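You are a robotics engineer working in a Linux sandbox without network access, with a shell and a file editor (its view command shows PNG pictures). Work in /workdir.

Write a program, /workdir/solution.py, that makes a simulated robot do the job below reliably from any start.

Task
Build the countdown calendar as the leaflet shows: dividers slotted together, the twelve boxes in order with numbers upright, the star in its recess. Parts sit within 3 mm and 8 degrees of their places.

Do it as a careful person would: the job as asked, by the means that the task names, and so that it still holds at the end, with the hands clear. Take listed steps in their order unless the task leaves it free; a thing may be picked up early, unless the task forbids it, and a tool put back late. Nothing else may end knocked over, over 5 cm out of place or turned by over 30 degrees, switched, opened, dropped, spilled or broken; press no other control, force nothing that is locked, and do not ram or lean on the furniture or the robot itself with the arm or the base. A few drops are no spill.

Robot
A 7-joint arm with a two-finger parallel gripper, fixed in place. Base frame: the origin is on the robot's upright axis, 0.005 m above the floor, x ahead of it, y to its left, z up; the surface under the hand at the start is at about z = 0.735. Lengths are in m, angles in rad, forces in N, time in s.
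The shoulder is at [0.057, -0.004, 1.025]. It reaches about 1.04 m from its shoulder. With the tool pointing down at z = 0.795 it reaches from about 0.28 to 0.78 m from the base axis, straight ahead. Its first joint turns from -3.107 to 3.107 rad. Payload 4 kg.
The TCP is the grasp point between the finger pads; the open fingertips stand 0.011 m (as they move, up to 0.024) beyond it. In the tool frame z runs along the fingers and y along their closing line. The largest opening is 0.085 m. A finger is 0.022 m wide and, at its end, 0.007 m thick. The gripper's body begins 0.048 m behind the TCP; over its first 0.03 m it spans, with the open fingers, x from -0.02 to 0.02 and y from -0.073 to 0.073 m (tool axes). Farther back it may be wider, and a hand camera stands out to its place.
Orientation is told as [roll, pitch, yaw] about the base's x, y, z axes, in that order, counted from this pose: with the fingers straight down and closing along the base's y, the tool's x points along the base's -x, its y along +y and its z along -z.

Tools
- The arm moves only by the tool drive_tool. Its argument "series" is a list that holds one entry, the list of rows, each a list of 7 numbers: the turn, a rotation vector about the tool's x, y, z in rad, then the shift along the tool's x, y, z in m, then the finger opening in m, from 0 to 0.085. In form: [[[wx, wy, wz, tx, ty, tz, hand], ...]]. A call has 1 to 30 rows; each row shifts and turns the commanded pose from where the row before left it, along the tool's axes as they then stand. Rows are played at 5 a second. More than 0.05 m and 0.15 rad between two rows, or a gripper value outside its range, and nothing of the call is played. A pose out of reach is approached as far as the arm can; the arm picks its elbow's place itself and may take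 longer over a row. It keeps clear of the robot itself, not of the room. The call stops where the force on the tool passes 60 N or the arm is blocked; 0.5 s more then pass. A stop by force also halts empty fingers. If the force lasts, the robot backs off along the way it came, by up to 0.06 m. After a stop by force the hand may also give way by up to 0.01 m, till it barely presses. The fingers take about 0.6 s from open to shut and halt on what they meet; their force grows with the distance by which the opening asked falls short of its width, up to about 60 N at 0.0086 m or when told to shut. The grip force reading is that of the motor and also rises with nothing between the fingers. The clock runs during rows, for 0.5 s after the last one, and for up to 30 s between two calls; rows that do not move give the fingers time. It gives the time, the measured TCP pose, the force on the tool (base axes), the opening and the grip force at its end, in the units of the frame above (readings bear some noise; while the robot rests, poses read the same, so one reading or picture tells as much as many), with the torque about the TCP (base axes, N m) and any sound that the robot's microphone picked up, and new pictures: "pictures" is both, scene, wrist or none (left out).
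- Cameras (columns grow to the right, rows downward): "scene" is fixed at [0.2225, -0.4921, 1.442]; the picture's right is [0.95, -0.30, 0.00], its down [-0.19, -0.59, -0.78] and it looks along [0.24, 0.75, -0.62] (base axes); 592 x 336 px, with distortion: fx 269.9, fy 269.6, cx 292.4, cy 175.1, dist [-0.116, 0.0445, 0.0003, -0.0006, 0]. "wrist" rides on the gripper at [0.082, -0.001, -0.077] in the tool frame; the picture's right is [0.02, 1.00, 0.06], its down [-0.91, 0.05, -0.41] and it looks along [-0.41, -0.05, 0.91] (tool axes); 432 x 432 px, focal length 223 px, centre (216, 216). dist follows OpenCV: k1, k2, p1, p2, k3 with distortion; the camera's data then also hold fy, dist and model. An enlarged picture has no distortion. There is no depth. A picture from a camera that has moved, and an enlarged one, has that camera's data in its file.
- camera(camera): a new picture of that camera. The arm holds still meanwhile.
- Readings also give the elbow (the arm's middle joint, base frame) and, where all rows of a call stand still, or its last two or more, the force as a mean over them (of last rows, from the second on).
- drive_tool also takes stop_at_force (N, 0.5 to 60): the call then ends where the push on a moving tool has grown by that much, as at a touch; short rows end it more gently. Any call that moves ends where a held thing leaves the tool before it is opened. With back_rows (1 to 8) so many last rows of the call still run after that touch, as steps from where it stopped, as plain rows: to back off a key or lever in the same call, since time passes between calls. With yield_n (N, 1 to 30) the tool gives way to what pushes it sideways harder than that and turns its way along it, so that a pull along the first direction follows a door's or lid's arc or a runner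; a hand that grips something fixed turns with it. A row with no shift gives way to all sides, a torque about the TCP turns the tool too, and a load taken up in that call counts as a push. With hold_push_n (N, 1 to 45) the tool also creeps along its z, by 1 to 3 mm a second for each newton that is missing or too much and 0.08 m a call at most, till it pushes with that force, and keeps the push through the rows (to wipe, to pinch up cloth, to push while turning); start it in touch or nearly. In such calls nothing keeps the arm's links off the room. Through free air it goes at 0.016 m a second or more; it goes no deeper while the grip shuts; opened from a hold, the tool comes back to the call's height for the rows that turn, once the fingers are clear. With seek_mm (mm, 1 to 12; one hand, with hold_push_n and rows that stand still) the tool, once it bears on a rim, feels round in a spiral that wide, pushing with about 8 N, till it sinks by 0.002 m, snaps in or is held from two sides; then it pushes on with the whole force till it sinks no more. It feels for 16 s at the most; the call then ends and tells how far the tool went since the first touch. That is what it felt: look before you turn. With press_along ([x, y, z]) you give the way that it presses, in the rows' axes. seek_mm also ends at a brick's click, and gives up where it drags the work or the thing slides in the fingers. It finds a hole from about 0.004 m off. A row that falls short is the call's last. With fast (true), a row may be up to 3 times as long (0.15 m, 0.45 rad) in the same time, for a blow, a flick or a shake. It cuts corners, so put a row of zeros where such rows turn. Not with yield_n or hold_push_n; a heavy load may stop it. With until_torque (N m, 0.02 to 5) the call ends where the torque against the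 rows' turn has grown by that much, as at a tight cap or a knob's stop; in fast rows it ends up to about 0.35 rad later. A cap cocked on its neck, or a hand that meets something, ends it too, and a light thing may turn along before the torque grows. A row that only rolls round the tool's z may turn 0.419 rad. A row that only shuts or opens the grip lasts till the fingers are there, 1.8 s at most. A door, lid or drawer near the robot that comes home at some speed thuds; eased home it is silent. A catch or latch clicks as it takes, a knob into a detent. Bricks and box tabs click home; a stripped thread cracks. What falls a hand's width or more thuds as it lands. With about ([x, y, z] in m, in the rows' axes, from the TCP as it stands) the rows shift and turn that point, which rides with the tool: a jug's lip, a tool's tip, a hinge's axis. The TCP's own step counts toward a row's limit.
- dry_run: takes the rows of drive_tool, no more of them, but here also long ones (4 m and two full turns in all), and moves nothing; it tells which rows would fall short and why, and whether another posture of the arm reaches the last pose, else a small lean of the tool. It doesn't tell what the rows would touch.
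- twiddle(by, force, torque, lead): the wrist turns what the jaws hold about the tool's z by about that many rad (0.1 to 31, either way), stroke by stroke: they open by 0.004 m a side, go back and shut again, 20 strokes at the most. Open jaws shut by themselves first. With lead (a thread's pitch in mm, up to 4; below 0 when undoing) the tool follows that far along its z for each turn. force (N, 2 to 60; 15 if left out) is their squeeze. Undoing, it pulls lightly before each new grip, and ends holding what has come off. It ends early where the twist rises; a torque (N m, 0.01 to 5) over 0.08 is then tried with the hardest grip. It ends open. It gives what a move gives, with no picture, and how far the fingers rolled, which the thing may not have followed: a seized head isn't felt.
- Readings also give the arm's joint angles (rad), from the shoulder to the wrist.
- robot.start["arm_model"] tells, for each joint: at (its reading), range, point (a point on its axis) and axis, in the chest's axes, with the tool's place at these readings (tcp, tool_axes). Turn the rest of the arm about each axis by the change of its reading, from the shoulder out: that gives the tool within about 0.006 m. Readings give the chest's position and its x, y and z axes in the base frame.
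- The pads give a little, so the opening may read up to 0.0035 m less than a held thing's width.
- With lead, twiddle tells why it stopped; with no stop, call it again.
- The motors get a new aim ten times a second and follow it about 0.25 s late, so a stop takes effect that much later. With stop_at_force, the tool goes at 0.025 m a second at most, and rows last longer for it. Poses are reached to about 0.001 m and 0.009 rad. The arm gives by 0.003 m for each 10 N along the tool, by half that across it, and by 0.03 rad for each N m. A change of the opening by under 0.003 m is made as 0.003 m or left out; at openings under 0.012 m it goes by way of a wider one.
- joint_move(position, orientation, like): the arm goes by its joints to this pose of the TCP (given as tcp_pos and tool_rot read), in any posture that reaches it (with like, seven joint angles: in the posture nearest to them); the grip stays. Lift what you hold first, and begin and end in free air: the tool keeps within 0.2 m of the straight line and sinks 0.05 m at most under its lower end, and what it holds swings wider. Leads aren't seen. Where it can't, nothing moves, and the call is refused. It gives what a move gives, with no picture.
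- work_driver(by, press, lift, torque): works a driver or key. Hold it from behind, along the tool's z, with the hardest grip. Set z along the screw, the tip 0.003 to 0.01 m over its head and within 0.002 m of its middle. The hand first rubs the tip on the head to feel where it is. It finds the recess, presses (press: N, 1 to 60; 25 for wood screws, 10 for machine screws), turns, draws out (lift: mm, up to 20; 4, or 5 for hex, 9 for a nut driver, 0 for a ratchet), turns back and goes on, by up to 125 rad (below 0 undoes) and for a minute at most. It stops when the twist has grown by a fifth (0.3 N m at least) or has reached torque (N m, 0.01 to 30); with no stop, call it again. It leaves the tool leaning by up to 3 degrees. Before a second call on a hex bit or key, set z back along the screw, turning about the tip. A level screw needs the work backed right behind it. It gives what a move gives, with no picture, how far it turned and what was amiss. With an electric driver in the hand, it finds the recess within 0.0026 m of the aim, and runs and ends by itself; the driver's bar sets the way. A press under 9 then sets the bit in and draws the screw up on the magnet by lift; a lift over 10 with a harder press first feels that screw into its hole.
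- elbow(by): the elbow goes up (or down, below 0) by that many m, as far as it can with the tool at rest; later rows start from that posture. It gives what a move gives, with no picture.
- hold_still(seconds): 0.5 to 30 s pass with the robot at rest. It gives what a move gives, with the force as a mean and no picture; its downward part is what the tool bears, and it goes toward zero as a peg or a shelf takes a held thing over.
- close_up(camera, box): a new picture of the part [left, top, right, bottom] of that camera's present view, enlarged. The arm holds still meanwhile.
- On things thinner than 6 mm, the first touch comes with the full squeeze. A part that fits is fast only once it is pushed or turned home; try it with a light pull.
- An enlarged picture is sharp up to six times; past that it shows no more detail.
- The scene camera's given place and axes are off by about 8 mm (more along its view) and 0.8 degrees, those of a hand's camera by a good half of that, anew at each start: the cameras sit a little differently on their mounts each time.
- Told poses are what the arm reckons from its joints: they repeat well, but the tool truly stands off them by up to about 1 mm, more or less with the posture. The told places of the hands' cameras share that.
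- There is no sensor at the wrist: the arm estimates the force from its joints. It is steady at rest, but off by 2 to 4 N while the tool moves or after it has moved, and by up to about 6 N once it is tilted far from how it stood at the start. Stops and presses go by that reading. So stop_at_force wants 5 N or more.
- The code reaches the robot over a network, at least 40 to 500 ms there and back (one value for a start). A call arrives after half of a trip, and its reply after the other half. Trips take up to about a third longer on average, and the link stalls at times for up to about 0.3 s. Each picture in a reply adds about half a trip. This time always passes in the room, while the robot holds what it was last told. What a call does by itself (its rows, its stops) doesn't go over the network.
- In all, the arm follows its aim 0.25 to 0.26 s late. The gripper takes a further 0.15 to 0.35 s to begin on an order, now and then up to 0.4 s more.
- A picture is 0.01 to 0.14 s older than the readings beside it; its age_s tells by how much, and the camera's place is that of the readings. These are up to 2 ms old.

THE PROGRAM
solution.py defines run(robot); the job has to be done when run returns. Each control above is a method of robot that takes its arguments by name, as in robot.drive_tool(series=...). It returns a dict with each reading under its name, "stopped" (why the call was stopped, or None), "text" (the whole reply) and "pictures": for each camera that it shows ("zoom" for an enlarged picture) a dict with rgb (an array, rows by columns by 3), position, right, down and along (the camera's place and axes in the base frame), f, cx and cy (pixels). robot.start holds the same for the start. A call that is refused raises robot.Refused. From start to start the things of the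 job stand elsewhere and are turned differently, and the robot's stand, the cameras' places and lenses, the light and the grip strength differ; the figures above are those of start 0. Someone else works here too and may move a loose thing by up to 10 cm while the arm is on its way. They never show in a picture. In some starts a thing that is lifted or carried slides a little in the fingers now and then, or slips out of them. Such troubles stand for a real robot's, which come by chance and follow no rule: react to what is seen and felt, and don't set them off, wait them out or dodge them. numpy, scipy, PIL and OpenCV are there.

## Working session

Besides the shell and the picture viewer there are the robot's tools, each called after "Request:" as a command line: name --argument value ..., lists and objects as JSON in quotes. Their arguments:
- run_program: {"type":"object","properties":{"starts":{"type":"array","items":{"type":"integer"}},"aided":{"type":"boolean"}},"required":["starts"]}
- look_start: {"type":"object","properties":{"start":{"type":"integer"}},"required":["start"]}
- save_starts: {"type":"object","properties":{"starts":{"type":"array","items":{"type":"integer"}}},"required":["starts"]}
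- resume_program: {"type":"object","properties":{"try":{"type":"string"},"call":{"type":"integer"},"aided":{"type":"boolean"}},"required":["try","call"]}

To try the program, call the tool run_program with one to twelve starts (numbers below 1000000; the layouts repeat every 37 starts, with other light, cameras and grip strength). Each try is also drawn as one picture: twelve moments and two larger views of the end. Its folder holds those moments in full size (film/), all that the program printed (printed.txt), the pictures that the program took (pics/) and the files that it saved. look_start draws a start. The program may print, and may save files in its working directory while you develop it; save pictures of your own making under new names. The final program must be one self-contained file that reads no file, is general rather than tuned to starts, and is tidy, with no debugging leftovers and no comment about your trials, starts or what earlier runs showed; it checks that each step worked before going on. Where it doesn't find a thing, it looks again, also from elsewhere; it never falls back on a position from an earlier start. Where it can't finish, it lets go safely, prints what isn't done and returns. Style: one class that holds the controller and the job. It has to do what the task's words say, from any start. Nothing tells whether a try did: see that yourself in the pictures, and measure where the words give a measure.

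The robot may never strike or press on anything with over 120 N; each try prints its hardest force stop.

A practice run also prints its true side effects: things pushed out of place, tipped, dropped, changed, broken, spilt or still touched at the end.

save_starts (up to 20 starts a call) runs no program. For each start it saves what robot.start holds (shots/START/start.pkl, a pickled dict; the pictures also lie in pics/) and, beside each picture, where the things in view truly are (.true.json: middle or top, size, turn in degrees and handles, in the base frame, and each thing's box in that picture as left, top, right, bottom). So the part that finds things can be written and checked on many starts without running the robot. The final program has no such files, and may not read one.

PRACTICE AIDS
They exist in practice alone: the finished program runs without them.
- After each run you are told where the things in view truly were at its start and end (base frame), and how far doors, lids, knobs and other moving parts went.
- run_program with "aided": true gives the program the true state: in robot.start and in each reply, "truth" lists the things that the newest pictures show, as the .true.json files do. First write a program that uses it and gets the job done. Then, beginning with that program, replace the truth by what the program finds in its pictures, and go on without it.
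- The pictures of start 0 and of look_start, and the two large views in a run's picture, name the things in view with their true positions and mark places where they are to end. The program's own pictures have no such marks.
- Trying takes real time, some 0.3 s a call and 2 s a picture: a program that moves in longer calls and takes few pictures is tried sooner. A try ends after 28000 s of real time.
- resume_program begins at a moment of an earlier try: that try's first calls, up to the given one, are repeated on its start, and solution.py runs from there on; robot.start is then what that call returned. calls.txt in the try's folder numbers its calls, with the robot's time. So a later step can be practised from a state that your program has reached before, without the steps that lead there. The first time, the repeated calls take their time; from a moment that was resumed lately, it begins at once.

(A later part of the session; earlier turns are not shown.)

Request:
run_program --starts '[0,21,22,23,32,19]'

```text
start 0: the program ran to its end; ended at 498 s after 348 calls; force stops 0; side effects: none; picture: runs/013_start0/film.png
truly, at the start (base frame, m): long divider middle [0.517, 0.401, 0.754], turned 96.0 degrees; long divider middle [0.603, 0.419, 0.754], turned 104.0 degrees; short divider middle [0.576, -0.029, 0.754], turned 98.0 degrees; short divider middle [0.612, -0.013, 0.754], turned 98.0 degrees; short divider middle [0.654, -0.006, 0.754], turned 94.0 degrees; green countdown box middle [0.456, 0.314, 0.76], turned -71.0 degrees; white countdown box middle [0.402, 0.18, 0.76], turned -125.0 degrees; gold countdown box middle [0.431, -0.067, 0.76], turned 112.0 degrees; pink countdown box middle [0.358, 0.377, 0.76], turned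 -42.0 degrees; blue countdown box middle [0.422, 0.031, 0.76], turned 29.0 degrees; red countdown box middle [0.545, -0.044, 0.76], turned -83.0 degrees; teal countdown box middle [0.313, 0.398, 0.758], turned 37.0 degrees; cream countdown box middle [0.48, -0.214, 0.754], turned -13.0 degrees; yellow countdown box middle [0.53, 0.047, 0.76], turned 33.0 degrees; purple countdown box middle [0.451, 0.501, 0.76], turned 16.0 degrees; silver countdown box middle [0.449, 0.373, 0.76], turned 138.0 degrees
truly, at the end (base frame, m): long divider middle [0.538, 0.187, 0.758], turned 100.0 degrees; long divider middle [0.498, 0.179, 0.758], turned 100.0 degrees; short divider middle [0.511, 0.224, 0.758], turned -170.0 degrees; short divider middle [0.525, 0.142, 0.758], turned -170.0 degrees; short divider middle [0.518, 0.183, 0.758], turned -170.0 degrees; green countdown box middle [0.548, 0.251, 0.764], turned -80.0 degrees; white countdown box middle [0.555, 0.211, 0.764], turned -80.0 degrees; gold countdown box middle [0.562, 0.17, 0.764], turned -80.0 degrees; pink countdown box middle [0.569, 0.129, 0.764], turned -80.0 degrees; blue countdown box middle [0.508, 0.244, 0.764], turned -80.0 degrees; red countdown box middle [0.514, 0.203, 0.764], turned -79.0 degrees; teal countdown box middle [0.522, 0.162, 0.764], turned -81.0 degrees; cream countdown box middle [0.529, 0.122, 0.764], turned -80.0 degrees; yellow countdown box middle [0.467, 0.236, 0.764], turned -80.0 degrees; purple countdown box middle [0.474, 0.196, 0.764], turned -80.0 degrees; silver countdown box middle [0.48, 0.155, 0.764], turned -79.0 degrees

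start 21: the program ran to its end; ended at 176 s after 96 calls; force stops 0; side effects: none; picture: runs/013_start21/film.png
truly, at the start (base frame, m): long divider middle [0.271, 0.703, 0.764], turned 145.0 degrees; long divider middle [0.302, 0.748, 0.764], turned 145.0 degrees; short divider middle [0.634, 0.423, 0.764], turned 145.0 degrees; short divider middle [0.673, 0.466, 0.764], turned 147.0 degrees; short divider middle [0.679, 0.486, 0.764], turned 145.0 degrees; green countdown box middle [0.474, 0.356, 0.77], turned 175.0 degrees; white countdown box middle [0.225, 0.612, 0.77], turned 88.0 degrees; gold countdown box middle [0.652, 0.331, 0.77], turned -117.0 degrees; pink countdown box middle [0.29, 0.561, 0.77], turned 144.0 degrees; blue countdown box middle [0.651, 0.209, 0.77], turned -6.0 degrees; red countdown box middle [0.405, 0.395, 0.77], turned 177.0 degrees; teal countdown box middle [0.087, 0.683, 0.77], turned -134.0 degrees; cream countdown box middle [0.27, 0.501, 0.77], turned 176.0 degrees; yellow countdown box middle [0.182, 0.557, 0.77], turned 121.0 degrees; purple countdown box middle [0.057, 0.592, 0.77], turned 123.0 degrees; silver countdown box middle [0.546, 0.305, 0.77], turned -94.0 degrees
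truly, at the end (base frame, m): long divider middle [0.442, 0.54, 0.768], turned -35.0 degrees; long divider middle [0.302, 0.748, 0.764], turned 145.0 degrees; short divider middle [0.634, 0.423, 0.764], turned 145.0 degrees; short divider middle [0.673, 0.466, 0.764], turned 147.0 degrees; short divider middle [0.679, 0.486, 0.764], turned 145.0 degrees; green countdown box middle [0.474, 0.356, 0.77], turned 175.0 degrees; white countdown box middle [0.225, 0.612, 0.77], turned 88.0 degrees; gold countdown box middle [0.652, 0.331, 0.77], turned -117.0 degrees; pink countdown box middle [0.29, 0.561, 0.77], turned 144.0 degrees; blue countdown box middle [0.651, 0.209, 0.77], turned -6.0 degrees; red countdown box middle [0.405, 0.395, 0.77], turned 177.0 degrees; teal countdown box middle [0.087, 0.683, 0.77], turned -134.0 degrees; cream countdown box middle [0.27, 0.501, 0.77], turned 176.0 degrees; yellow countdown box middle [0.182, 0.557, 0.77], turned 121.0 degrees; purple countdown box middle [0.057, 0.592, 0.77], turned 123.0 degrees; silver countdown box middle [0.546, 0.305, 0.77], turned -94.0 degrees
58 long 0 it isn't where it was seen
68 long 0 it isn't where it was seen
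78 long 0 it isn't where it was seen
88 long 0 it isn't where it was seen
Traceback (most recent call last):
  File "solution.py", line 1189, in run
    _main(b)
    ~~~~~^^^
  File "solution.py", line 1196, in _main
    def _main(b): b.run()
                  ~~~~~^^
  File "solution.py", line 1146, in run
    self.do_step(step)
    ~~~~~~~~~~~~^^^^^^
  File "solution.py", line 1140, in do_step
    raise RuntimeError("it wouldn't go into its place")
RuntimeError: it wouldn't go into its place

start 22: the program ran to its end; ended at 530 s after 379 calls; force stops 0; side effects: none; picture: runs/013_start22/film.png
truly, at the start (base frame, m): long divider middle [0.359, 0.609, 0.75], turned 122.0 degrees; long divider middle [0.403, 0.637, 0.75], turned 122.0 degrees; short divider middle [0.575, 0.237, 0.75], turned 123.0 degrees; short divider middle [0.602, 0.254, 0.75], turned 122.0 degrees; short divider middle [0.651, 0.281, 0.75], turned 124.0 degrees; green countdown box middle [0.646, 0.336, 0.753], turned -158.0 degrees; white countdown box middle [0.281, 0.37, 0.756], turned 65.0 degrees; gold countdown box middle [0.241, 0.559, 0.756], turned 170.0 degrees; pink countdown box middle [0.309, 0.524, 0.756], turned -66.0 degrees; blue countdown box middle [0.537, 0.187, 0.756], turned 6.0 degrees; red countdown box middle [0.362, 0.236, 0.756], turned -124.0 degrees; teal countdown box middle [0.293, 0.632, 0.756], turned 11.0 degrees; cream countdown box middle [0.136, 0.609, 0.756], turned 3.0 degrees; yellow countdown box middle [0.427, 0.159, 0.756], turned 117.0 degrees; purple countdown box middle [0.468, 0.089, 0.756], turned -77.0 degrees; silver countdown box middle [0.237, 0.484, 0.756], turned 38.0 degrees
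truly, at the end (base frame, m): long divider middle [0.445, 0.403, 0.754], turned 122.0 degrees; long divider middle [0.41, 0.381, 0.754], turned 122.0 degrees; short divider middle [0.406, 0.427, 0.754], turned -148.0 degrees; short divider middle [0.449, 0.357, 0.754], turned -148.0 degrees; short divider middle [0.427, 0.392, 0.754], turned -148.0 degrees; green countdown box middle [0.43, 0.466, 0.759], turned -58.0 degrees; white countdown box middle [0.451, 0.431, 0.759], turned -58.0 degrees; gold countdown box middle [0.473, 0.397, 0.759], turned -58.0 degrees; pink countdown box middle [0.495, 0.361, 0.759], turned -58.0 degrees; blue countdown box middle [0.395, 0.444, 0.759], turned -59.0 degrees; red countdown box middle [0.417, 0.41, 0.759], turned -58.0 degrees; teal countdown box middle [0.438, 0.375, 0.759], turned -58.0 degrees; cream countdown box middle [0.46, 0.34, 0.759], turned -58.0 degrees; yellow countdown box middle [0.36, 0.423, 0.759], turned -58.0 degrees; purple countdown box middle [0.382, 0.388, 0.759], turned -58.0 degrees; silver countdown box middle [0.403, 0.353, 0.759], turned -58.0 degrees
61 long 0 it doesn't sit in its place
71 long 0 it isn't where it was seen
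95 long 0 it doesn't sit in its place
105 short 0 it isn't where it was seen

start 23: the program ran to its end; ended at 663 s after 496 calls; force stops 0; side effects: none; picture: runs/013_start23/film.png
truly, at the start (base frame, m): long divider middle [0.047, 0.644, 0.768], turned 148.0 degrees; long divider middle [0.075, 0.69, 0.768], turned 148.0 degrees; short divider middle [0.406, 0.406, 0.768], turned 144.0 degrees; short divider middle [0.435, 0.423, 0.768], turned 148.0 degrees; short divider middle [0.459, 0.46, 0.768], turned 148.0 degrees; green countdown box middle [0.158, 0.347, 0.774], turned -133.0 degrees; white countdown box middle [-0.114, 0.604, 0.774], turned -151.0 degrees; gold countdown box middle [-0.156, 0.553, 0.774], turned 38.0 degrees; pink countdown box middle [0.326, 0.302, 0.774], turned 58.0 degrees; blue countdown box middle [-0.036, 0.489, 0.774], turned 164.0 degrees; red countdown box middle [0.003, 0.552, 0.774], turned 65.0 degrees; teal countdown box middle [0.095, 0.41, 0.774], turned 102.0 degrees; cream countdown box middle [0.091, 0.552, 0.774], turned -49.0 degrees; yellow countdown box middle [0.212, 0.315, 0.774], turned -13.0 degrees; purple countdown box middle [0.421, 0.264, 0.774], turned 15.0 degrees; silver countdown box middle [0.048, 0.599, 0.774], turned -144.0 degrees
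truly, at the end (base frame, m): long divider middle [0.219, 0.49, 0.772], turned 148.0 degrees; long divider middle [0.196, 0.454, 0.772], turned 148.0 degrees; short divider middle [0.172, 0.495, 0.772], turned -122.0 degrees; short divider middle [0.244, 0.45, 0.772], turned -122.0 degrees; short divider middle [0.207, 0.472, 0.772], turned -122.0 degrees; green countdown box middle [0.176, 0.542, 0.778], turned -32.0 degrees; white countdown box middle [0.213, 0.52, 0.778], turned -32.0 degrees; gold countdown box middle [0.248, 0.497, 0.778], turned -32.0 degrees; pink countdown box middle [0.284, 0.475, 0.778], turned -31.0 degrees; blue countdown box middle [0.153, 0.506, 0.778], turned -32.0 degrees; red countdown box middle [0.189, 0.484, 0.778], turned -32.0 degrees; teal countdown box middle [0.226, 0.461, 0.778], turned -32.0 degrees; cream countdown box middle [0.262, 0.439, 0.778], turned -31.0 degrees; yellow countdown box middle [0.131, 0.471, 0.778], turned -32.0 degrees; purple countdown box middle [0.167, 0.448, 0.778], turned -32.0 degrees; silver countdown box middle [0.203, 0.425, 0.778], turned -33.0 degrees
129 short 0 it doesn't go in
218 short 0 it doesn't go in
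271 box 1 the fingers missed it
343 box 4 it doesn't sit in its place

start 32: the program ran to its end; ended at 137 s after 79 calls; force stops 0; side effects: none; picture: runs/013_start32/film.png
truly, at the start (base frame, m): long divider middle [0.201, 0.696, 0.752], turned 149.0 degrees; long divider middle [0.25, 0.746, 0.752], turned 143.0 degrees; short divider middle [0.564, 0.447, 0.752], turned 149.0 degrees; short divider middle [0.581, 0.473, 0.752], turned 149.0 degrees; short divider middle [0.613, 0.5, 0.752], turned 151.0 degrees; green countdown box middle [0.277, 0.436, 0.757], turned 108.0 degrees; white countdown box middle [0.099, 0.514, 0.757], turned -143.0 degrees; gold countdown box middle [0.23, 0.606, 0.757], turned -129.0 degrees; pink countdown box middle [0.018, 0.586, 0.757], turned -154.0 degrees; blue countdown box middle [0.474, 0.292, 0.757], turned 7.0 degrees; red countdown box middle [0.197, 0.465, 0.757], turned -1.0 degrees; teal countdown box middle [0.528, 0.369, 0.757], turned 172.0 degrees; cream countdown box middle [0.144, 0.533, 0.757], turned -106.0 degrees; yellow countdown box middle [0.473, 0.371, 0.757], turned 180.0 degrees; purple countdown box middle [0.37, 0.367, 0.757], turned 106.0 degrees; silver countdown box middle [0.188, 0.66, 0.757], turned 73.0 degrees
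truly, at the end (base frame, m): long divider middle [0.201, 0.696, 0.752], turned 149.0 degrees; long divider middle [0.25, 0.746, 0.752], turned 143.0 degrees; short divider middle [0.564, 0.447, 0.752], turned 149.0 degrees; short divider middle [0.581, 0.473, 0.752], turned 149.0 degrees; short divider middle [0.613, 0.5, 0.752], turned 151.0 degrees; green countdown box middle [0.277, 0.436, 0.757], turned 108.0 degrees; white countdown box middle [0.099, 0.514, 0.757], turned -143.0 degrees; gold countdown box middle [0.23, 0.606, 0.757], turned -129.0 degrees; pink countdown box middle [0.018, 0.586, 0.757], turned -154.0 degrees; blue countdown box middle [0.474, 0.292, 0.757], turned 7.0 degrees; red countdown box middle [0.197, 0.465, 0.757], turned -1.0 degrees; teal countdown box middle [0.528, 0.369, 0.757], turned 172.0 degrees; cream countdown box middle [0.144, 0.533, 0.757], turned -106.0 degrees; yellow countdown box middle [0.473, 0.371, 0.757], turned 180.0 degrees; purple countdown box middle [0.37, 0.367, 0.757], turned 106.0 degrees; silver countdown box middle [0.188, 0.66, 0.757], turned 73.0 degrees
41 long 0 it isn't where it was seen
51 long 0 it isn't where it was seen
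61 long 0 it isn't where it was seen
71 long 0 it isn't where it was seen
Traceback (most recent call last):
  File "solution.py", line 1189, in run
    _main(b)
    ~~~~~^^^
  File "solution.py", line 1196, in _main
    def _main(b): b.run()
                  ~~~~~^^
  File "solution.py", line 1146, in run
    self.do_step(step)
    ~~~~~~~~~~~~^^^^^^
  File "solution.py", line 1140, in do_step
    raise RuntimeError("it wouldn't go into its place")
RuntimeError: it wouldn't go into its place

start 19: the program ran to its end; ended at 222 s after 111 calls; force stops 0; side effects: none; picture: runs/013_start19/film.png
truly, at the start (base frame, m): long divider middle [0.393, 0.604, 0.767], turned 131.0 degrees; long divider middle [0.454, 0.632, 0.767], turned 128.0 degrees; short divider middle [0.667, 0.268, 0.767], turned 130.0 degrees; short divider middle [0.686, 0.291, 0.767], turned 131.0 degrees; short divider middle [0.718, 0.318, 0.767], turned 131.0 degrees; green countdown box middle [0.568, 0.149, 0.772], turned 125.0 degrees; white countdown box middle [0.415, 0.307, 0.772], turned 5.0 degrees; gold countdown box middle [0.309, 0.594, 0.772], turned 98.0 degrees; pink countdown box middle [0.336, 0.39, 0.772], turned -136.0 degrees; blue countdown box middle [0.392, 0.497, 0.772], turned 17.0 degrees; red countdown box middle [0.603, 0.213, 0.772], turned 114.0 degrees; teal countdown box middle [0.174, 0.516, 0.77], turned -37.0 degrees; cream countdown box middle [0.816, 0.276, 0.767], turned 58.0 degrees; yellow countdown box middle [0.285, 0.532, 0.772], turned -123.0 degrees; purple countdown box middle [0.533, 0.243, 0.772], turned -55.0 degrees; silver countdown box middle [0.324, 0.457, 0.772], turned 103.0 degrees
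truly, at the end (base frame, m): long divider middle [0.509, 0.414, 0.77], turned 130.0 degrees; long divider middle [0.454, 0.632, 0.767], turned 128.0 degrees; short divider middle [0.667, 0.268, 0.767], turned 130.0 degrees; short divider middle [0.686, 0.291, 0.767], turned 131.0 degrees; short divider middle [0.717, 0.318, 0.767], turned 131.0 degrees; green countdown box middle [0.568, 0.149, 0.772], turned 125.0 degrees; white countdown box middle [0.415, 0.306, 0.772], turned 5.0 degrees; gold countdown box middle [0.309, 0.594, 0.772], turned 98.0 degrees; pink countdown box middle [0.336, 0.39, 0.772], turned -136.0 degrees; blue countdown box middle [0.391, 0.497, 0.772], turned 17.0 degrees; red countdown box middle [0.603, 0.213, 0.772], turned 114.0 degrees; teal countdown box middle [0.174, 0.516, 0.77], turned -37.0 degrees; cream countdown box middle [0.816, 0.276, 0.767], turned 58.0 degrees; yellow countdown box middle [0.285, 0.532, 0.772], turned -123.0 degrees; purple countdown box middle [0.533, 0.243, 0.772], turned -54.0 degrees; silver countdown box middle [0.324, 0.456, 0.772], turned 104.0 degrees
41 long 0 it isn't where it was seen
68 long 0 it isn't where it was seen
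78 long 0 it isn't where it was seen
92 long 0 the arm doesn't get to where it should
103 long 0 it isn't where it was seen
Traceback (most recent call last):
  File "solution.py", line 1189, in run
    _main(b)
    ~~~~~^^^
  File "solution.py", line 1196, in _main
    def _main(b): b.run()
                  ~~~~~^^
  File "solution.py", line 1146, in run
    self.do_step(step)
    ~~~~~~~~~~~~^^^^^^
  File "solution.py", line 1140, in do_step
    raise RuntimeError("it wouldn't go into its place")
RuntimeError: it wouldn't go into its place
```

```bash
cd /workdir && ls && wc -l src/*.py && cat dev/build.sh
```

```text
dev
pics
runs
shots
solution.py
src
start0
view
  113 src/a_head.py
  150 src/b_geometry.py
  142 src/c_vision.py
  143 src/d_parts.py
  206 src/e_control.py
  123 src/f_find.py
  274 src/g_job.py
 1151 total
#!/bin/bash
# build.sh            -> final (no DEV lines);  build.sh dev [extra.py] -> with hook
cd /workdir
if [ "$1" = dev ]; then cat src/*.py dev/hook.py $2 > solution.py; else cat src/*.py | grep -v '#DEV' > solution.py; fi
cat src/*.py dev/hook.py > dev/sol.py
python3 -c "import ast;ast.parse(open('solution.py').read())" && wc -l solution.py
```

```bash
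cd /workdir && cat src/a_head.py src/b_geometry.py
```

```text
"""Builds the countdown calendar: long dividers, short dividers, boxes 1 to 12, star.

Poses are 4 x 4 matrices in the base frame. Every part's own frame lies in the middle of
its top face, with z up. Sizes are those of a kit of scale 1; the scale is measured.
"""
from collections import namedtuple
from functools import cache
from itertools import product
from types import SimpleNamespace

import cv2
import numpy as np
from numpy.lib.stride_tricks import sliding_window_view
from scipy.ndimage import gaussian_filter1d, median_filter, minimum_filter
from scipy.optimize import least_squares
from scipy.spatial.transform import Rotation

MM = 0.001
UP = np.array([0.0, 0.0, 1.0])

# The robot.
DOWN = np.diag([-1.0, 1.0, -1.0, 1.0])
SHOULDER = np.array([0.06, 0.0, 1.025])
WRIST = 0.3095
EASY_REACH = 0.72
FULL_REACH = 0.726
OPEN = 0.085
TABLE_GUESS = 0.74

# The kit. The tray's x runs along its rows and its y towards the gable.
PITCH = 44 * MM
TRAY_INNER = (86.7 * MM, 64.7 * MM)
TRAY_OUTER = (95.7 * MM, 73.7 * MM)
TRAY_APEX = 139.8 * MM
TRAY_HEIGHT = 34 * MM
RECESS_Y = 100.7 * MM
RECESS_RADII = (23.6 * MM, 13.5 * MM)
RECESS_DEPTH = 5 * MM
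STAR_RADII = (22 * MM, 12.5 * MM)
STAR_HEIGHT = 18 * MM
BOX_HALF = 19.78 * MM
BOX_ROUNDING = 0.982
BOX_HEIGHT = 42 * MM
KNOB_RADIUS = 10.95 * MM
KNOB_HEIGHT = 12 * MM
DIVIDER_LENGTH = {"long": 180 * MM, "short": 136 * MM}
DIVIDER_HEIGHT = 30 * MM
DIVIDER_THICKNESS = 3 * MM
MAT_THICKNESS = 6 * MM

# For each kind of part: its height, how deep it sits in the tray, how many turns of it look
# alike, how wide it is between the fingers, how far they reach down its sides and by how much
# they squeeze it. The boxes are light cartons, which a hard grip would crush.
Kind = namedtuple("Kind", "height sunk symmetry width bite squeeze")
KINDS = {
    "long": Kind(DIVIDER_HEIGHT, DIVIDER_HEIGHT, 2, DIVIDER_THICKNESS, 15 * MM, 3 * MM),
    "short": Kind(DIVIDER_HEIGHT, DIVIDER_HEIGHT, 2, DIVIDER_THICKNESS, 15 * MM, 3 * MM),
    "box": Kind(BOX_HEIGHT, BOX_HEIGHT - KNOB_HEIGHT, 1, 2 * KNOB_RADIUS, 9.7 * MM, 3 * MM),
    "star": Kind(STAR_HEIGHT, RECESS_DEPTH, 5, 39.2 * MM, 10.5 * MM, 4 * MM),
}

# The numbers on the knobs, a character to the millimetre, from bare to full ink.
INK = ".-+o#"
NUMBERS = """
......--++....... ......-----...... ......-----...... ........---......
......-o##-...... .....+o-.o#+..... .....+o--oo+..... .......-o#o......
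.......o##-...... ....-##-.+#o-.... ....-#o-.o#o..... .......-o#o......
.......o#o-...... .....o#-.+##-.... ....-oo-.o#o..... ......--o#o......
.......o##-...... .....--..o#o..... .....--.-oo-..... ......-.o#o......
.......o##-...... ........-oo-..... .......-+o-...... .....-..o#o......
.......o#o-...... ........+o-...... ........-oo+..... .....-..o#o......
.......o##-...... .......++...-.... .........+##-.... ....-...o#o.-....
.......o##-...... ......+-...--.... ....-oo..+##+.... ....----o#o--....
.......o##-...... .....+oooooo-.... ....-#o-.+##-.... ........o#o--....
.......o##-...... .....o######-.... ....-o+..+#+..... ........o#o......
......--++-...... .....+++++++..... .....----+-...... .......-+++-.....
................. ................. ................. .................
.....-------..... .....-------..... .....-------..... .....-------.....
....---------.... ....---------.... ....---------.... ....---------....

.....---......... .......----...... .....-------..... ......-----......
.....+##ooo+..... ......+o-.+o-.... .....+######-.... .....+o+.+o+.....
.....-+o###-..... .....+#+..o#+.... .....+#ooooo-.... ....-##-.+##-....
.....-..--+...... ....-##+..oo-.... .....+-...-+..... ....+##-.-##-....
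.....-........... ....+##-.-+-..... ..........+-..... ....-o#-.+#o-....
.....---+o+...... ....+##+-+oo-.... .........++...... .....-o+-+o-.....
.........o#+..... ....+##-.-##+.... ........+o....... .....+o+-+o+.....
.........o##-.... ....+##-..o#o.... .......-o+....... ....+#o-.-##+....
....-oo-.o##-.... ....+##-..o#o.... ......-oo-....... ....o#o..-o#o....
....-#o-.o#o..... ....-##-.-##+.... ......+#o........ ....+#o-.-##+....
....-o+.-oo-..... .....+#+.-oo-.... ......+#o........ ....-oo-.-oo-....
.....----+-...... ......-----...... .......++........ .....-+---+-.....
................. ................. ................. .................
.....-------..... .....-------..... .....-------..... .....-------.....
....---------.... ....---------.... ....---------.... ....---------....

......-----...... ..-+-.....----... ...--+-...--+-... ..--+-...-----...
.....+o+.+o+..... .-o#o...-o+.-o+.. ...-o#o...+##+... ..-o#o..-o-.+#+..
....+##-.-##-.... ..o#o..-o#-..o#+. ....o#o...+##+... ..-##o..o#+.-##-.
....o##-.-##+.... ..o#o..+##-..+#o- ....o#o...+##+... ...o#o..+#+.-##-.
....o##-.-##o.... ..o#o..+##-..+##- ....o#o...+##+... ..-o#o...-..+#o-.
....+##-.-##o.... ..o#o..o##-..+##+ ....o#o...+##+... ..-o#o......oo-..
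....-o#-.+##o.... ..o#o..o##-..+##+ ....o#o...+##+... ..-o#o.....+o-...
.....-++--##+.... ..o#o..+##-..+##- ....o#o...+##+... ..-##o....-+...-.
....-o+..-##-.... ..o#o..+##-..+##- ....o#o...+##+... ..-o#o...--...-+.
....+#o..+#o..... ..o#o..-o#-..+#o. ....o#o...-##+... ..-##o..+oooooo+.
....-#+..oo-..... ..o#o...+o+..oo-. ...-o#o...+##+... ..-##o..o######+.
.....----+-...... .-+++-...------.. ...-+++-.--++-... ..-+++-.-++++++-.
................. ................. ................. .................
.....-------..... .....-------..... .....-------..... .....-------.....
....---------.... ....---------.... ....---------.... ....---------....
"""


# ---------------------------------------------------------------- geometry

def shift(x, y, z):
    pose = np.eye(4)
    pose[:3, 3] = x, y, z
    return pose


def turn(x, y, z):
    pose = np.eye(4)
    pose[:3, :3] = cv2.Rodrigues(np.array([x, y, z], float))[0]
    return pose


def level(point, yaw):
    return shift(*point) @ turn(0, 0, yaw)


def raised(pose, height):
    return shift(0, 0, height) @ pose


def turned_about(pose, point, rotvec):
    return shift(*point) @ turn(*rotvec) @ shift(*-np.asarray(point)) @ pose


def inverse(pose):
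    return np.linalg.inv(pose)


def place(pose, points):
    return np.asarray(points, float) @ pose[:3, :3].T + pose[:3, 3]


def origin(pose):
    return pose[:3, 3].copy()


def rotvec(pose):
    return Rotation.from_matrix(pose[:3, :3]).as_rotvec()


def norm(vector):
    return np.linalg.norm(vector, axis=-1)


def unit(vector):
    return vector / np.maximum(norm(vector), 1e-12)[..., None]


def wrap(angle, period=2 * np.pi):
    return (angle + period / 2) % period - period / 2


def tilt_of(pose):
    """The level rotation vector that takes the vertical to the pose's z."""
    return unit(np.cross(UP, pose[:3, 2])) * np.arccos(np.clip(pose[2, 2], -1, 1))


def yaw_of(pose):
    flat = turn(*-tilt_of(pose)) @ pose
    return np.arctan2(flat[1, 0], flat[0, 0])


def wrist_of(tool):
    """The wrist's centre, from the shoulder."""
    return place(tool, [0, 0, -WRIST]) - SHOULDER


def bearing(vector):
    return np.arctan2(vector[1], vector[0])


def twist_of(tool):
    """About how far the last joint stands from the middle of its range."""
    return wrap(yaw_of(tool @ DOWN) - bearing(wrist_of(tool)) + np.pi)


def leaned(tool, pivot, reach=EASY_REACH):
    """The tool pose, leaned about the pivot no more than the arm's reach demands."""
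    axis = unit(np.cross(wrist_of(tool), UP))
    for angle in np.arange(0, 0.9, 0.01):
        pose = turned_about(tool, pivot, axis * angle)
        if norm(wrist_of(pose)) <= reach:
            break
    return pose


def fingertip(gap):
    """How far the fingertips stand beyond the TCP; they swing on links of 57 mm."""
    return np.sqrt(0.057 ** 2 - (gap / 2 - 0.006) ** 2) - 0.033


# ---------------------------------------------------------------- shapes
# A shape is a list of flat outlines, each running anticlockwise round its face.

def rectangle(half_x, half_y, z=0.0):
    return np.array([[-half_x, -half_y, z], [half_x, -half_y, z],
                     [half_x, half_y, z], [-half_x, half_y, z]])


def ring(radii, corners):
    angle = np.pi / 2 + np.arange(corners) * 2 * np.pi / corners
    radius = np.resize(radii, corners)
    return np.stack([radius * np.cos(angle), radius * np.sin(angle), 0 * angle], 1)


def prism(top, height):
    foot = top - UP * height
    sides = [np.array([top[i], top[i - 1], foot[i - 1], foot[i]]) for i in range(len(top))]
    return [top, foot[::-1], *sides]


def tray_outlines():
    """The rim's outline, then its two holes."""
    house = np.insert(rectangle(*TRAY_OUTER), 3, [0, TRAY_APEX, 0], axis=0)
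    return [house, rectangle(*TRAY_INNER)[::-1], ring(RECESS_RADII, 10)[::-1] + [0, RECESS_Y, 0]]


def outlines(kind):
    if kind == "tray":
        return tray_outlines()
    if kind == "star":
        return prism(ring(STAR_RADII, 10), STAR_HEIGHT)[:2]
    if kind == "box":
        lid = rectangle(BOX_HALF, BOX_HALF, -KNOB_HEIGHT)
        return [ring(KNOB_RADIUS, 36), *prism(lid, BOX_HEIGHT - KNOB_HEIGHT)]
    return prism(rectangle(DIVIDER_LENGTH[kind] / 2, DIVIDER_THICKNESS / 2), DIVIDER_HEIGHT)


def edge_model(kind, scale):
    """Points along a shape's edges, with each edge's direction and its face."""
    spacing = {"tray": 4 * MM, "star": 2 * MM}.get(kind, 3 * MM)
    rows = []
    for face, corners in enumerate(outlines(kind)):
        following = np.roll(corners, -1, axis=0)
        normal = unit(np.cross(corners, following).sum(0))
        if kind == "tray":
            face, normal = 0, UP
        for a, b in zip(corners, following):
            count = max(1, int(norm(b - a) / spacing) - 1)
            if kind == "box" and a[2] != b[2]:
                a, b = np.array([a, b]) * [BOX_ROUNDING, BOX_ROUNDING, 1]
            for share in np.arange(1, count + 1) / (count + 1):
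                rows.append([*(a + (b - a) * share) * scale, *unit(b - a), *normal, face])
    rows = np.array(rows)
    return SimpleNamespace(points=rows[:, :3], along=rows[:, 3:6], normals=rows[:, 6:9],
                           faces=rows[:, 9].astype(int))
```

```bash
cd /workdir && cat src/c_vision.py src/d_parts.py
```

```text
# ---------------------------------------------------------------- pictures
# A view has a picture (rgb), the camera's pose, f and centre, and the mask of its fingers.

def project(view, points, camera=None):
    camera = view.camera if camera is None else camera
    seen = (points - camera[:3, 3]) @ camera[:3, :3]
    return seen[..., :2] / np.maximum(seen[..., 2:], 1e-3) * view.f + view.centre


def sample(image, pixels):
    flat = (pixels.reshape(len(pixels), -1, 2) - 0.5).clip(-9, 9999).astype(np.float32)
    values = cv2.remap(image, flat, None, cv2.INTER_LINEAR, borderMode=cv2.BORDER_REPLICATE)
    return values.reshape(pixels.shape[:-1] + image.shape[2:])


def shown(view, pixels, margin=2):
    """Which pixels lie in the picture and clear of the fingers."""
    size = np.array(view.rgb.shape[1::-1])
    inside = ((pixels > margin) & (pixels < size - margin)).all(-1)
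    return inside & (sample(view.fingers, pixels) == 0)


def hide(view, points):
    """Marks what lies behind a body with these corners as not shown."""
    cv2.fillConvexPoly(view.fingers, cv2.convexHull(np.int32(project(view, points))), 255)


def grid(half_x, half_y, step):
    x, y = (np.arange(-round(half / step), round(half / step) + 1) * step
            for half in (half_x, half_y))
    return np.stack([*np.meshgrid(x, -y), np.zeros((len(y), len(x)))], -1)


def plan_view(view, points):
    """The picture's colours at a grid of points, and which of them it shows."""
    pixels = project(view, points)
    seen = shown(view, pixels)
    spacing = np.median(np.append(norm(np.diff(pixels, axis=1))[seen[:, 1:]], 1))
    return sample(cv2.GaussianBlur(view.rgb, (0, 0), np.clip(0.35 * spacing, 0.1, 4)), pixels), seen


def stencil(shape, yaw, half, step):
    """A shape's outlines, turned and filled, on grid(half, half, step)."""
    middle = round(half / step)
    image = np.zeros((2 * middle + 1,) * 2, np.uint8)
    corners = [place(turn(0, 0, yaw), outline)[:, :2] * [1, -1] / step + middle
               for outline in shape]
    cv2.fillPoly(image, [np.int32(c * 16) for c in corners], 255, cv2.LINE_AA, 4)
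    return image.astype(np.float32) / 255


def tint(rgb, weights):
    """A colour contrast that hardly depends on the brightness."""
    return (np.log(rgb + 12) @ np.float32(weights)).astype(np.float32)


def find_edges(view, model, pose, span):
    """Looks across each visible edge of the model, span pixels either way."""
    points = place(pose, model.points)
    pixels = project(view, points)
    along = unit(project(view, place(pose, model.points + model.along * 1e-4)) - pixels)
    facing = (unit(origin(view.camera) - points) * (model.normals @ pose[:3, :3].T)).sum(1)
    index = np.flatnonzero((facing > 0.2) & shown(view, pixels, 4))
    if len(index) < 8:
        return None
    pixels, along, faces = pixels[index], along[index], model.faces[index]
    outward = along[:, ::-1] * [-1, 1]
    offsets = np.arange(-span - 4, span + 4.01, 0.5)
    lines = pixels[:, None] + outward[:, None] * offsets[:, None]
    colours = np.mean([sample(view.rgb, lines + k * along[:, None]) for k in (-1.5, 0, 1.5)], 0)
    slope = 2 * norm(gaussian_filter1d(colours, 1.5, axis=1, order=1))
    merit = np.sqrt(slope)
    inner = (offsets > -4 - span / 2) & (offsets < -1)
    for face in set(faces):
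        own = colours[faces == face]
        usual = np.median(own[:, inner], axis=(0, 1))
        merit[faces == face] *= np.roll(1 / (1 + (norm(own - usual) / 30) ** 2), 4, axis=1)
    merit *= (slope >= np.roll(slope, 1, 1)) & (slope > np.roll(slope, -1, 1))
    merit *= (abs(offsets) <= span) * (1 - 0.3 * (offsets / span) ** 2) * shown(view, lines)
    best, row = merit.argmax(1), np.arange(len(index))
    before, peak, after = (slope[row, best + k] for k in (-1, 0, 1))
    offset = offsets[best] + 0.25 * (before - after) / np.minimum(before - 2 * peak + after, -1e-6)
    good = (merit[row, best] > 0.5) & (peak > 3)
    return SimpleNamespace(view=view, sought=index, index=index[good], outward=outward[good],
                           pixels=(pixels + outward * offset[:, None])[good])


def edge_errors(edges, points, camera=None):
    miss = project(edges.view, points[edges.index], camera) - edges.pixels
    return (miss * edges.outward).sum(1)


def fit(views, model, pose, slack, within, frame=None):
    """Moves a model onto the edges of the pictures.

    slack is the doubt about the given pose (three shifts and three turns, in its own axes or in
    those of frame) and within how far off its edges are sought. The score is the share of the
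    edges that were met.
    """
    def moved(x):
        change = x * slack
        return frame @ shift(*change[:3]) @ turn(*change[3:]) @ inverse(frame) @ pose

    def errors(x):
        points = place(moved(x), model.points)
        return np.concatenate([edge_errors(edges, points) for edges in found])

    frame = pose if frame is None else frame
    slack, x = np.array(slack), np.zeros(6)
    density = np.mean([view.f / norm(origin(view.camera) - origin(pose)) for view in views])
    close = max(0.8, 0.25 * MM * density)
    for span in np.maximum(within * density * np.array([1, 0.7, 0.4, 0.2, 0]), 2.5 * close):
        found = [find_edges(view, model, moved(x), span) for view in views]
        found = [edges for edges in found if edges and len(edges.index)]
        if not found:
            return SimpleNamespace(pose=pose, score=0.0, edges=[], met=np.zeros(0, int))
        for width in span * np.array([1, 0.5, 0.3, 0.2, 0.2]):
            miss = errors(x)
            slopes = np.stack([errors(x + step) - miss for step in np.eye(6) * 0.01], 1) / 0.01
            weighted = slopes.T / (1 + (miss / width) ** 2) / close ** 2
            x = x - np.linalg.solve(weighted @ slopes + np.eye(6), weighted @ miss + x)
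    met = np.concatenate([edges.index for edges in found])[abs(errors(x)) < close]
    score = len(met) / sum(len(edges.sought) for edges in found)
    return SimpleNamespace(pose=moved(x), score=score, edges=found, met=met)


def spot_tray(view, middle, half, yaws, scale):
    """The best match of the tray's red rim round a point: its likeness and pose."""
    step = 3 * MM
    points = grid(half, half, step) + [middle[0], middle[1], TABLE_GUESS + TRAY_HEIGHT]
    rgb, seen = plan_view(view, points)
    red = np.clip((tint(rgb, [1, -1.5, 0.5]) - 0.3) * 4, 0, 1) * seen
    eye, best = origin(view.camera), (0.0, None)
    for yaw, size in product(yaws, np.arange(0.82, 1.15, 0.04)):
        rim = stencil([size * outline for outline in tray_outlines()], yaw, 0.18, step)
        pattern = rim - cv2.GaussianBlur(rim, (0, 0), 5)
        match = cv2.filter2D(red, -1, pattern / (pattern * rim).sum())
        at = np.unravel_index(match.argmax(), match.shape)
        if match[at] > best[0]:
            best = (match[at], level(eye + (points[at] - eye) * scale / size, yaw))
    return best


@cache
def number_patterns():
    """The knob's disc as a mask, and every number in it at every sixth degree."""
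    words = np.array([[INK.index(c) for c in word] for word in NUMBERS.split()], np.float32)
    inks = words.reshape(3, 15, 4, 17).transpose(0, 2, 1, 3).reshape(12, 15, 17)
    disc = norm(grid(10, 10, 1)) < 9.6
    patterns = np.array([
        cv2.warpAffine(np.pad(-ink, ((4, 2), (2, 2))),
                       cv2.getRotationMatrix2D((10, 10), degrees, 1), (21, 21))[disc]
        for ink in inks for degrees in range(0, 360, 6)])
    return disc, unit(patterns - patterns.mean(1, keepdims=True))


def number_match(patches):
    """The likeness of each patch to each number at each turn."""
    contrast = patches / np.maximum(patches.mean(1, keepdims=True), 1) - 1
    contrast /= np.maximum(norm(contrast), 1.5)[:, None]
    return (contrast @ number_patterns()[1].T).reshape(-1, 12, 60)


def best_apart(sightings, distance):
    """The best sightings, no two of them closer together than the distance."""
    kept = []
    for one in sorted(sightings, key=lambda sighting: -sighting.score):
        if all(norm(one.pose[:2, 3] - other.pose[:2, 3]) > distance for other in kept):
            kept.append(one)
    return kept


def spot_boxes(view, plane, half, scale):
    """The numbered knobs that lie in a plane, no farther than half from its middle."""
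    disc = number_patterns()[0]
    points = grid(half + 10 * MM, half + 10 * MM, MM * scale)
    rgb, seen = plan_view(view, place(plane, points))
    grey = rgb.mean(-1)
    radius = norm(grid(10, 10, 1))
    inner, rim = (np.float32(zone / zone.sum()) for zone in (radius < 6.5, disc & (radius > 8.2)))
    likely = cv2.filter2D(grey, -1, inner) < 0.92 * cv2.filter2D(grey, -1, rim)
    likely &= cv2.erode(np.uint8(seen & (cv2.blur(grey, (9, 9)) > 50)), np.uint8(disc)) > 0
    likely = likely[10:-10, 10:-10]
    match = number_match(sliding_window_view(grey, disc.shape)[likely][:, disc]).max(1)
    return best_apart([SimpleNamespace(score=row.max(), pose=plane @ level(point, row.argmax() * np.pi / 30))
                       for row, point in zip(match, points[10:-10, 10:-10][likely])
                       if row.max() > 0.75], 25 * MM)


def read_number(view, pose, scale):
    """Reads a box whose pose is known but for quarter turns: likeness, number and true pose."""
    spots = grid(10, 10, 1)[number_patterns()[0]] + grid(0.5, 0.5, 0.25).reshape(-1, 1, 3)
    match = number_match(plan_view(view, place(pose, spots * MM * scale))[0].mean(-1))
    match = match.max(0)[:, ::15]
    number, quarters = np.unravel_index(match.argmax(), match.shape)
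    return match.max(), int(number) + 1, pose @ turn(0, 0, quarters * np.pi / 2)


def spot_star(view, plane, half, scale):
    """The best match of the star's golden top in a plane."""
    points = place(plane, grid(half + 25 * MM, half + 25 * MM, MM * scale))
    rgb, seen = plan_view(view, points)
    gold = np.maximum(np.minimum(rgb[..., 0], 1.3 * rgb[..., 1]) - rgb[..., 2], 0) * seen
    sightings = []
    for yaw in np.radians(np.arange(0, 72, 6)):
        top = stencil([ring(STAR_RADII, 10)], yaw, 24 * MM, MM)
        zone = cv2.dilate(top, np.ones((7, 7)))
        zone /= zone.sum()
        top -= (top * zone).sum()
        spread = cv2.filter2D(gold ** 2, -1, zone) - cv2.filter2D(gold, -1, zone) ** 2
        match = cv2.filter2D(gold, -1, top * zone)
        match /= np.sqrt(np.maximum(spread, 200) * (top ** 2 * zone).sum())
        at = np.unravel_index(match.argmax(), match.shape)
        pose = shift(*points[at] - origin(plane)) @ plane @ turn(0, 0, yaw)
        sightings.append(SimpleNamespace(score=match[at], pose=pose))
    return best_apart(sightings, np.inf)


def wood(rgb):
    """How bright the colours are, where they are those of bare wood."""
    red, green, blue = np.moveaxis(rgb + 5, -1, 0)
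    return (np.clip((red / green - 0.85) * 8, 0, 1) * np.clip((green / blue - 1.05) * 8, 0, 1)
            * green / 200)


def spot_dividers(views, plane, half, length, angles):
    """Bright strips of wood of that length, on which all views agree in a plane."""
    step = 1.5 * MM
    points = place(plane, grid(half + length / 2, half + length / 2, step))
    plans = [plan_view(view, points) for view in views]
    agreed = np.min([np.where(seen, wood(rgb), 9) for rgb, seen in plans], 0)
    agreed *= np.sum([seen for _, seen in plans], 0) >= min(2, len(views))
    middle, piece = len(agreed) // 2, length / step / 5
    sightings = []
    for degrees in angles:
        warp = cv2.getRotationMatrix2D((middle, middle), -degrees, 1)
        image = cv2.warpAffine(agreed, warp, agreed.shape)
        flanks = [np.roll(image, side, 0) for side in (-2, 2)]
        ridge = np.clip(image - 0.7 * np.maximum(*flanks) - 0.3 * np.minimum(*flanks), -0.2, 0.5)
        pieces, beyond = cv2.blur(ridge, (int(piece), 1)), cv2.blur(ridge.clip(0), (5, 1))
        along = [np.roll(pieces, round(k * piece), 1) for k in range(-2, 3)]
        match = np.min(along, 0) + np.mean(along, 0)
        for side in (-1, 1):
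            match -= 0.4 * np.roll(beyond, side * round(2.5 * piece + 3), 1)
        peaks = (match > 0.15) & (match == cv2.dilate(match, np.ones((5, 41))))
        for row, column in np.argwhere(peaks):
            pose = turn(0, 0, np.radians(degrees)) @ shift(
                (column - middle) * step, (middle - row) * step, 0)
            sightings.append(SimpleNamespace(score=match[row, column], pose=plane @ pose))
    return best_apart(sightings, 6 * MM)


def find_ends(views, pose, scale):
    """Which kind of divider lies along the x axis of the pose, and where its middle is."""
    x = np.arange(-170, 171) * MM
    steps, weights = np.zeros(len(x)), np.full(len(x), 0.5)
    for view in views:
        eye = unit(place(inverse(pose), origin(view.camera)))
        side = np.sign(eye[1]) * DIVIDER_THICKNESS / 2
        lines = [(0, 0)] * int(eye[2] > 0.5)
        lines += [(side, -depth * MM) for depth, least in ((6, 0.15), (12, 0.1), (24, 0.6))
                  if abs(eye[1]) > least]
        for y, z in lines:
            pixels = project(view, place(pose, np.stack([x, y + 0 * x, z + 0 * x], 1)))
            colours = median_filter(np.log(sample(view.rgb, pixels) + 25), (15, 1))
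            colours -= 0.7 * colours.mean(1, keepdims=True)
            seen = minimum_filter(shown(view, pixels), 11)
            steps += seen * np.tanh(25 * norm(gaussian_filter1d(colours, 1.2, axis=0, order=1)))
            weights += seen
    options = []
    for kind, length in DIVIDER_LENGTH.items():
        half = round(length * scale / MM / 2)
        match = np.sqrt(np.roll(steps / weights, half) * np.roll(steps / weights, -half))
        match *= abs(x) < 0.075
        options.append((match.max(), kind, x[match.argmax()]))
    clarity, kind, middle = max(options)
    return clarity, kind, pose @ shift(middle, 0, 0)


def on_divider(point, divider):
    """Whether a point lies on the line of a divider's top edge."""
    x, y, _ = abs(place(inverse(divider.pose), point))
    return x < DIVIDER_LENGTH[divider.kind] / 2 and y < 7 * MM
```

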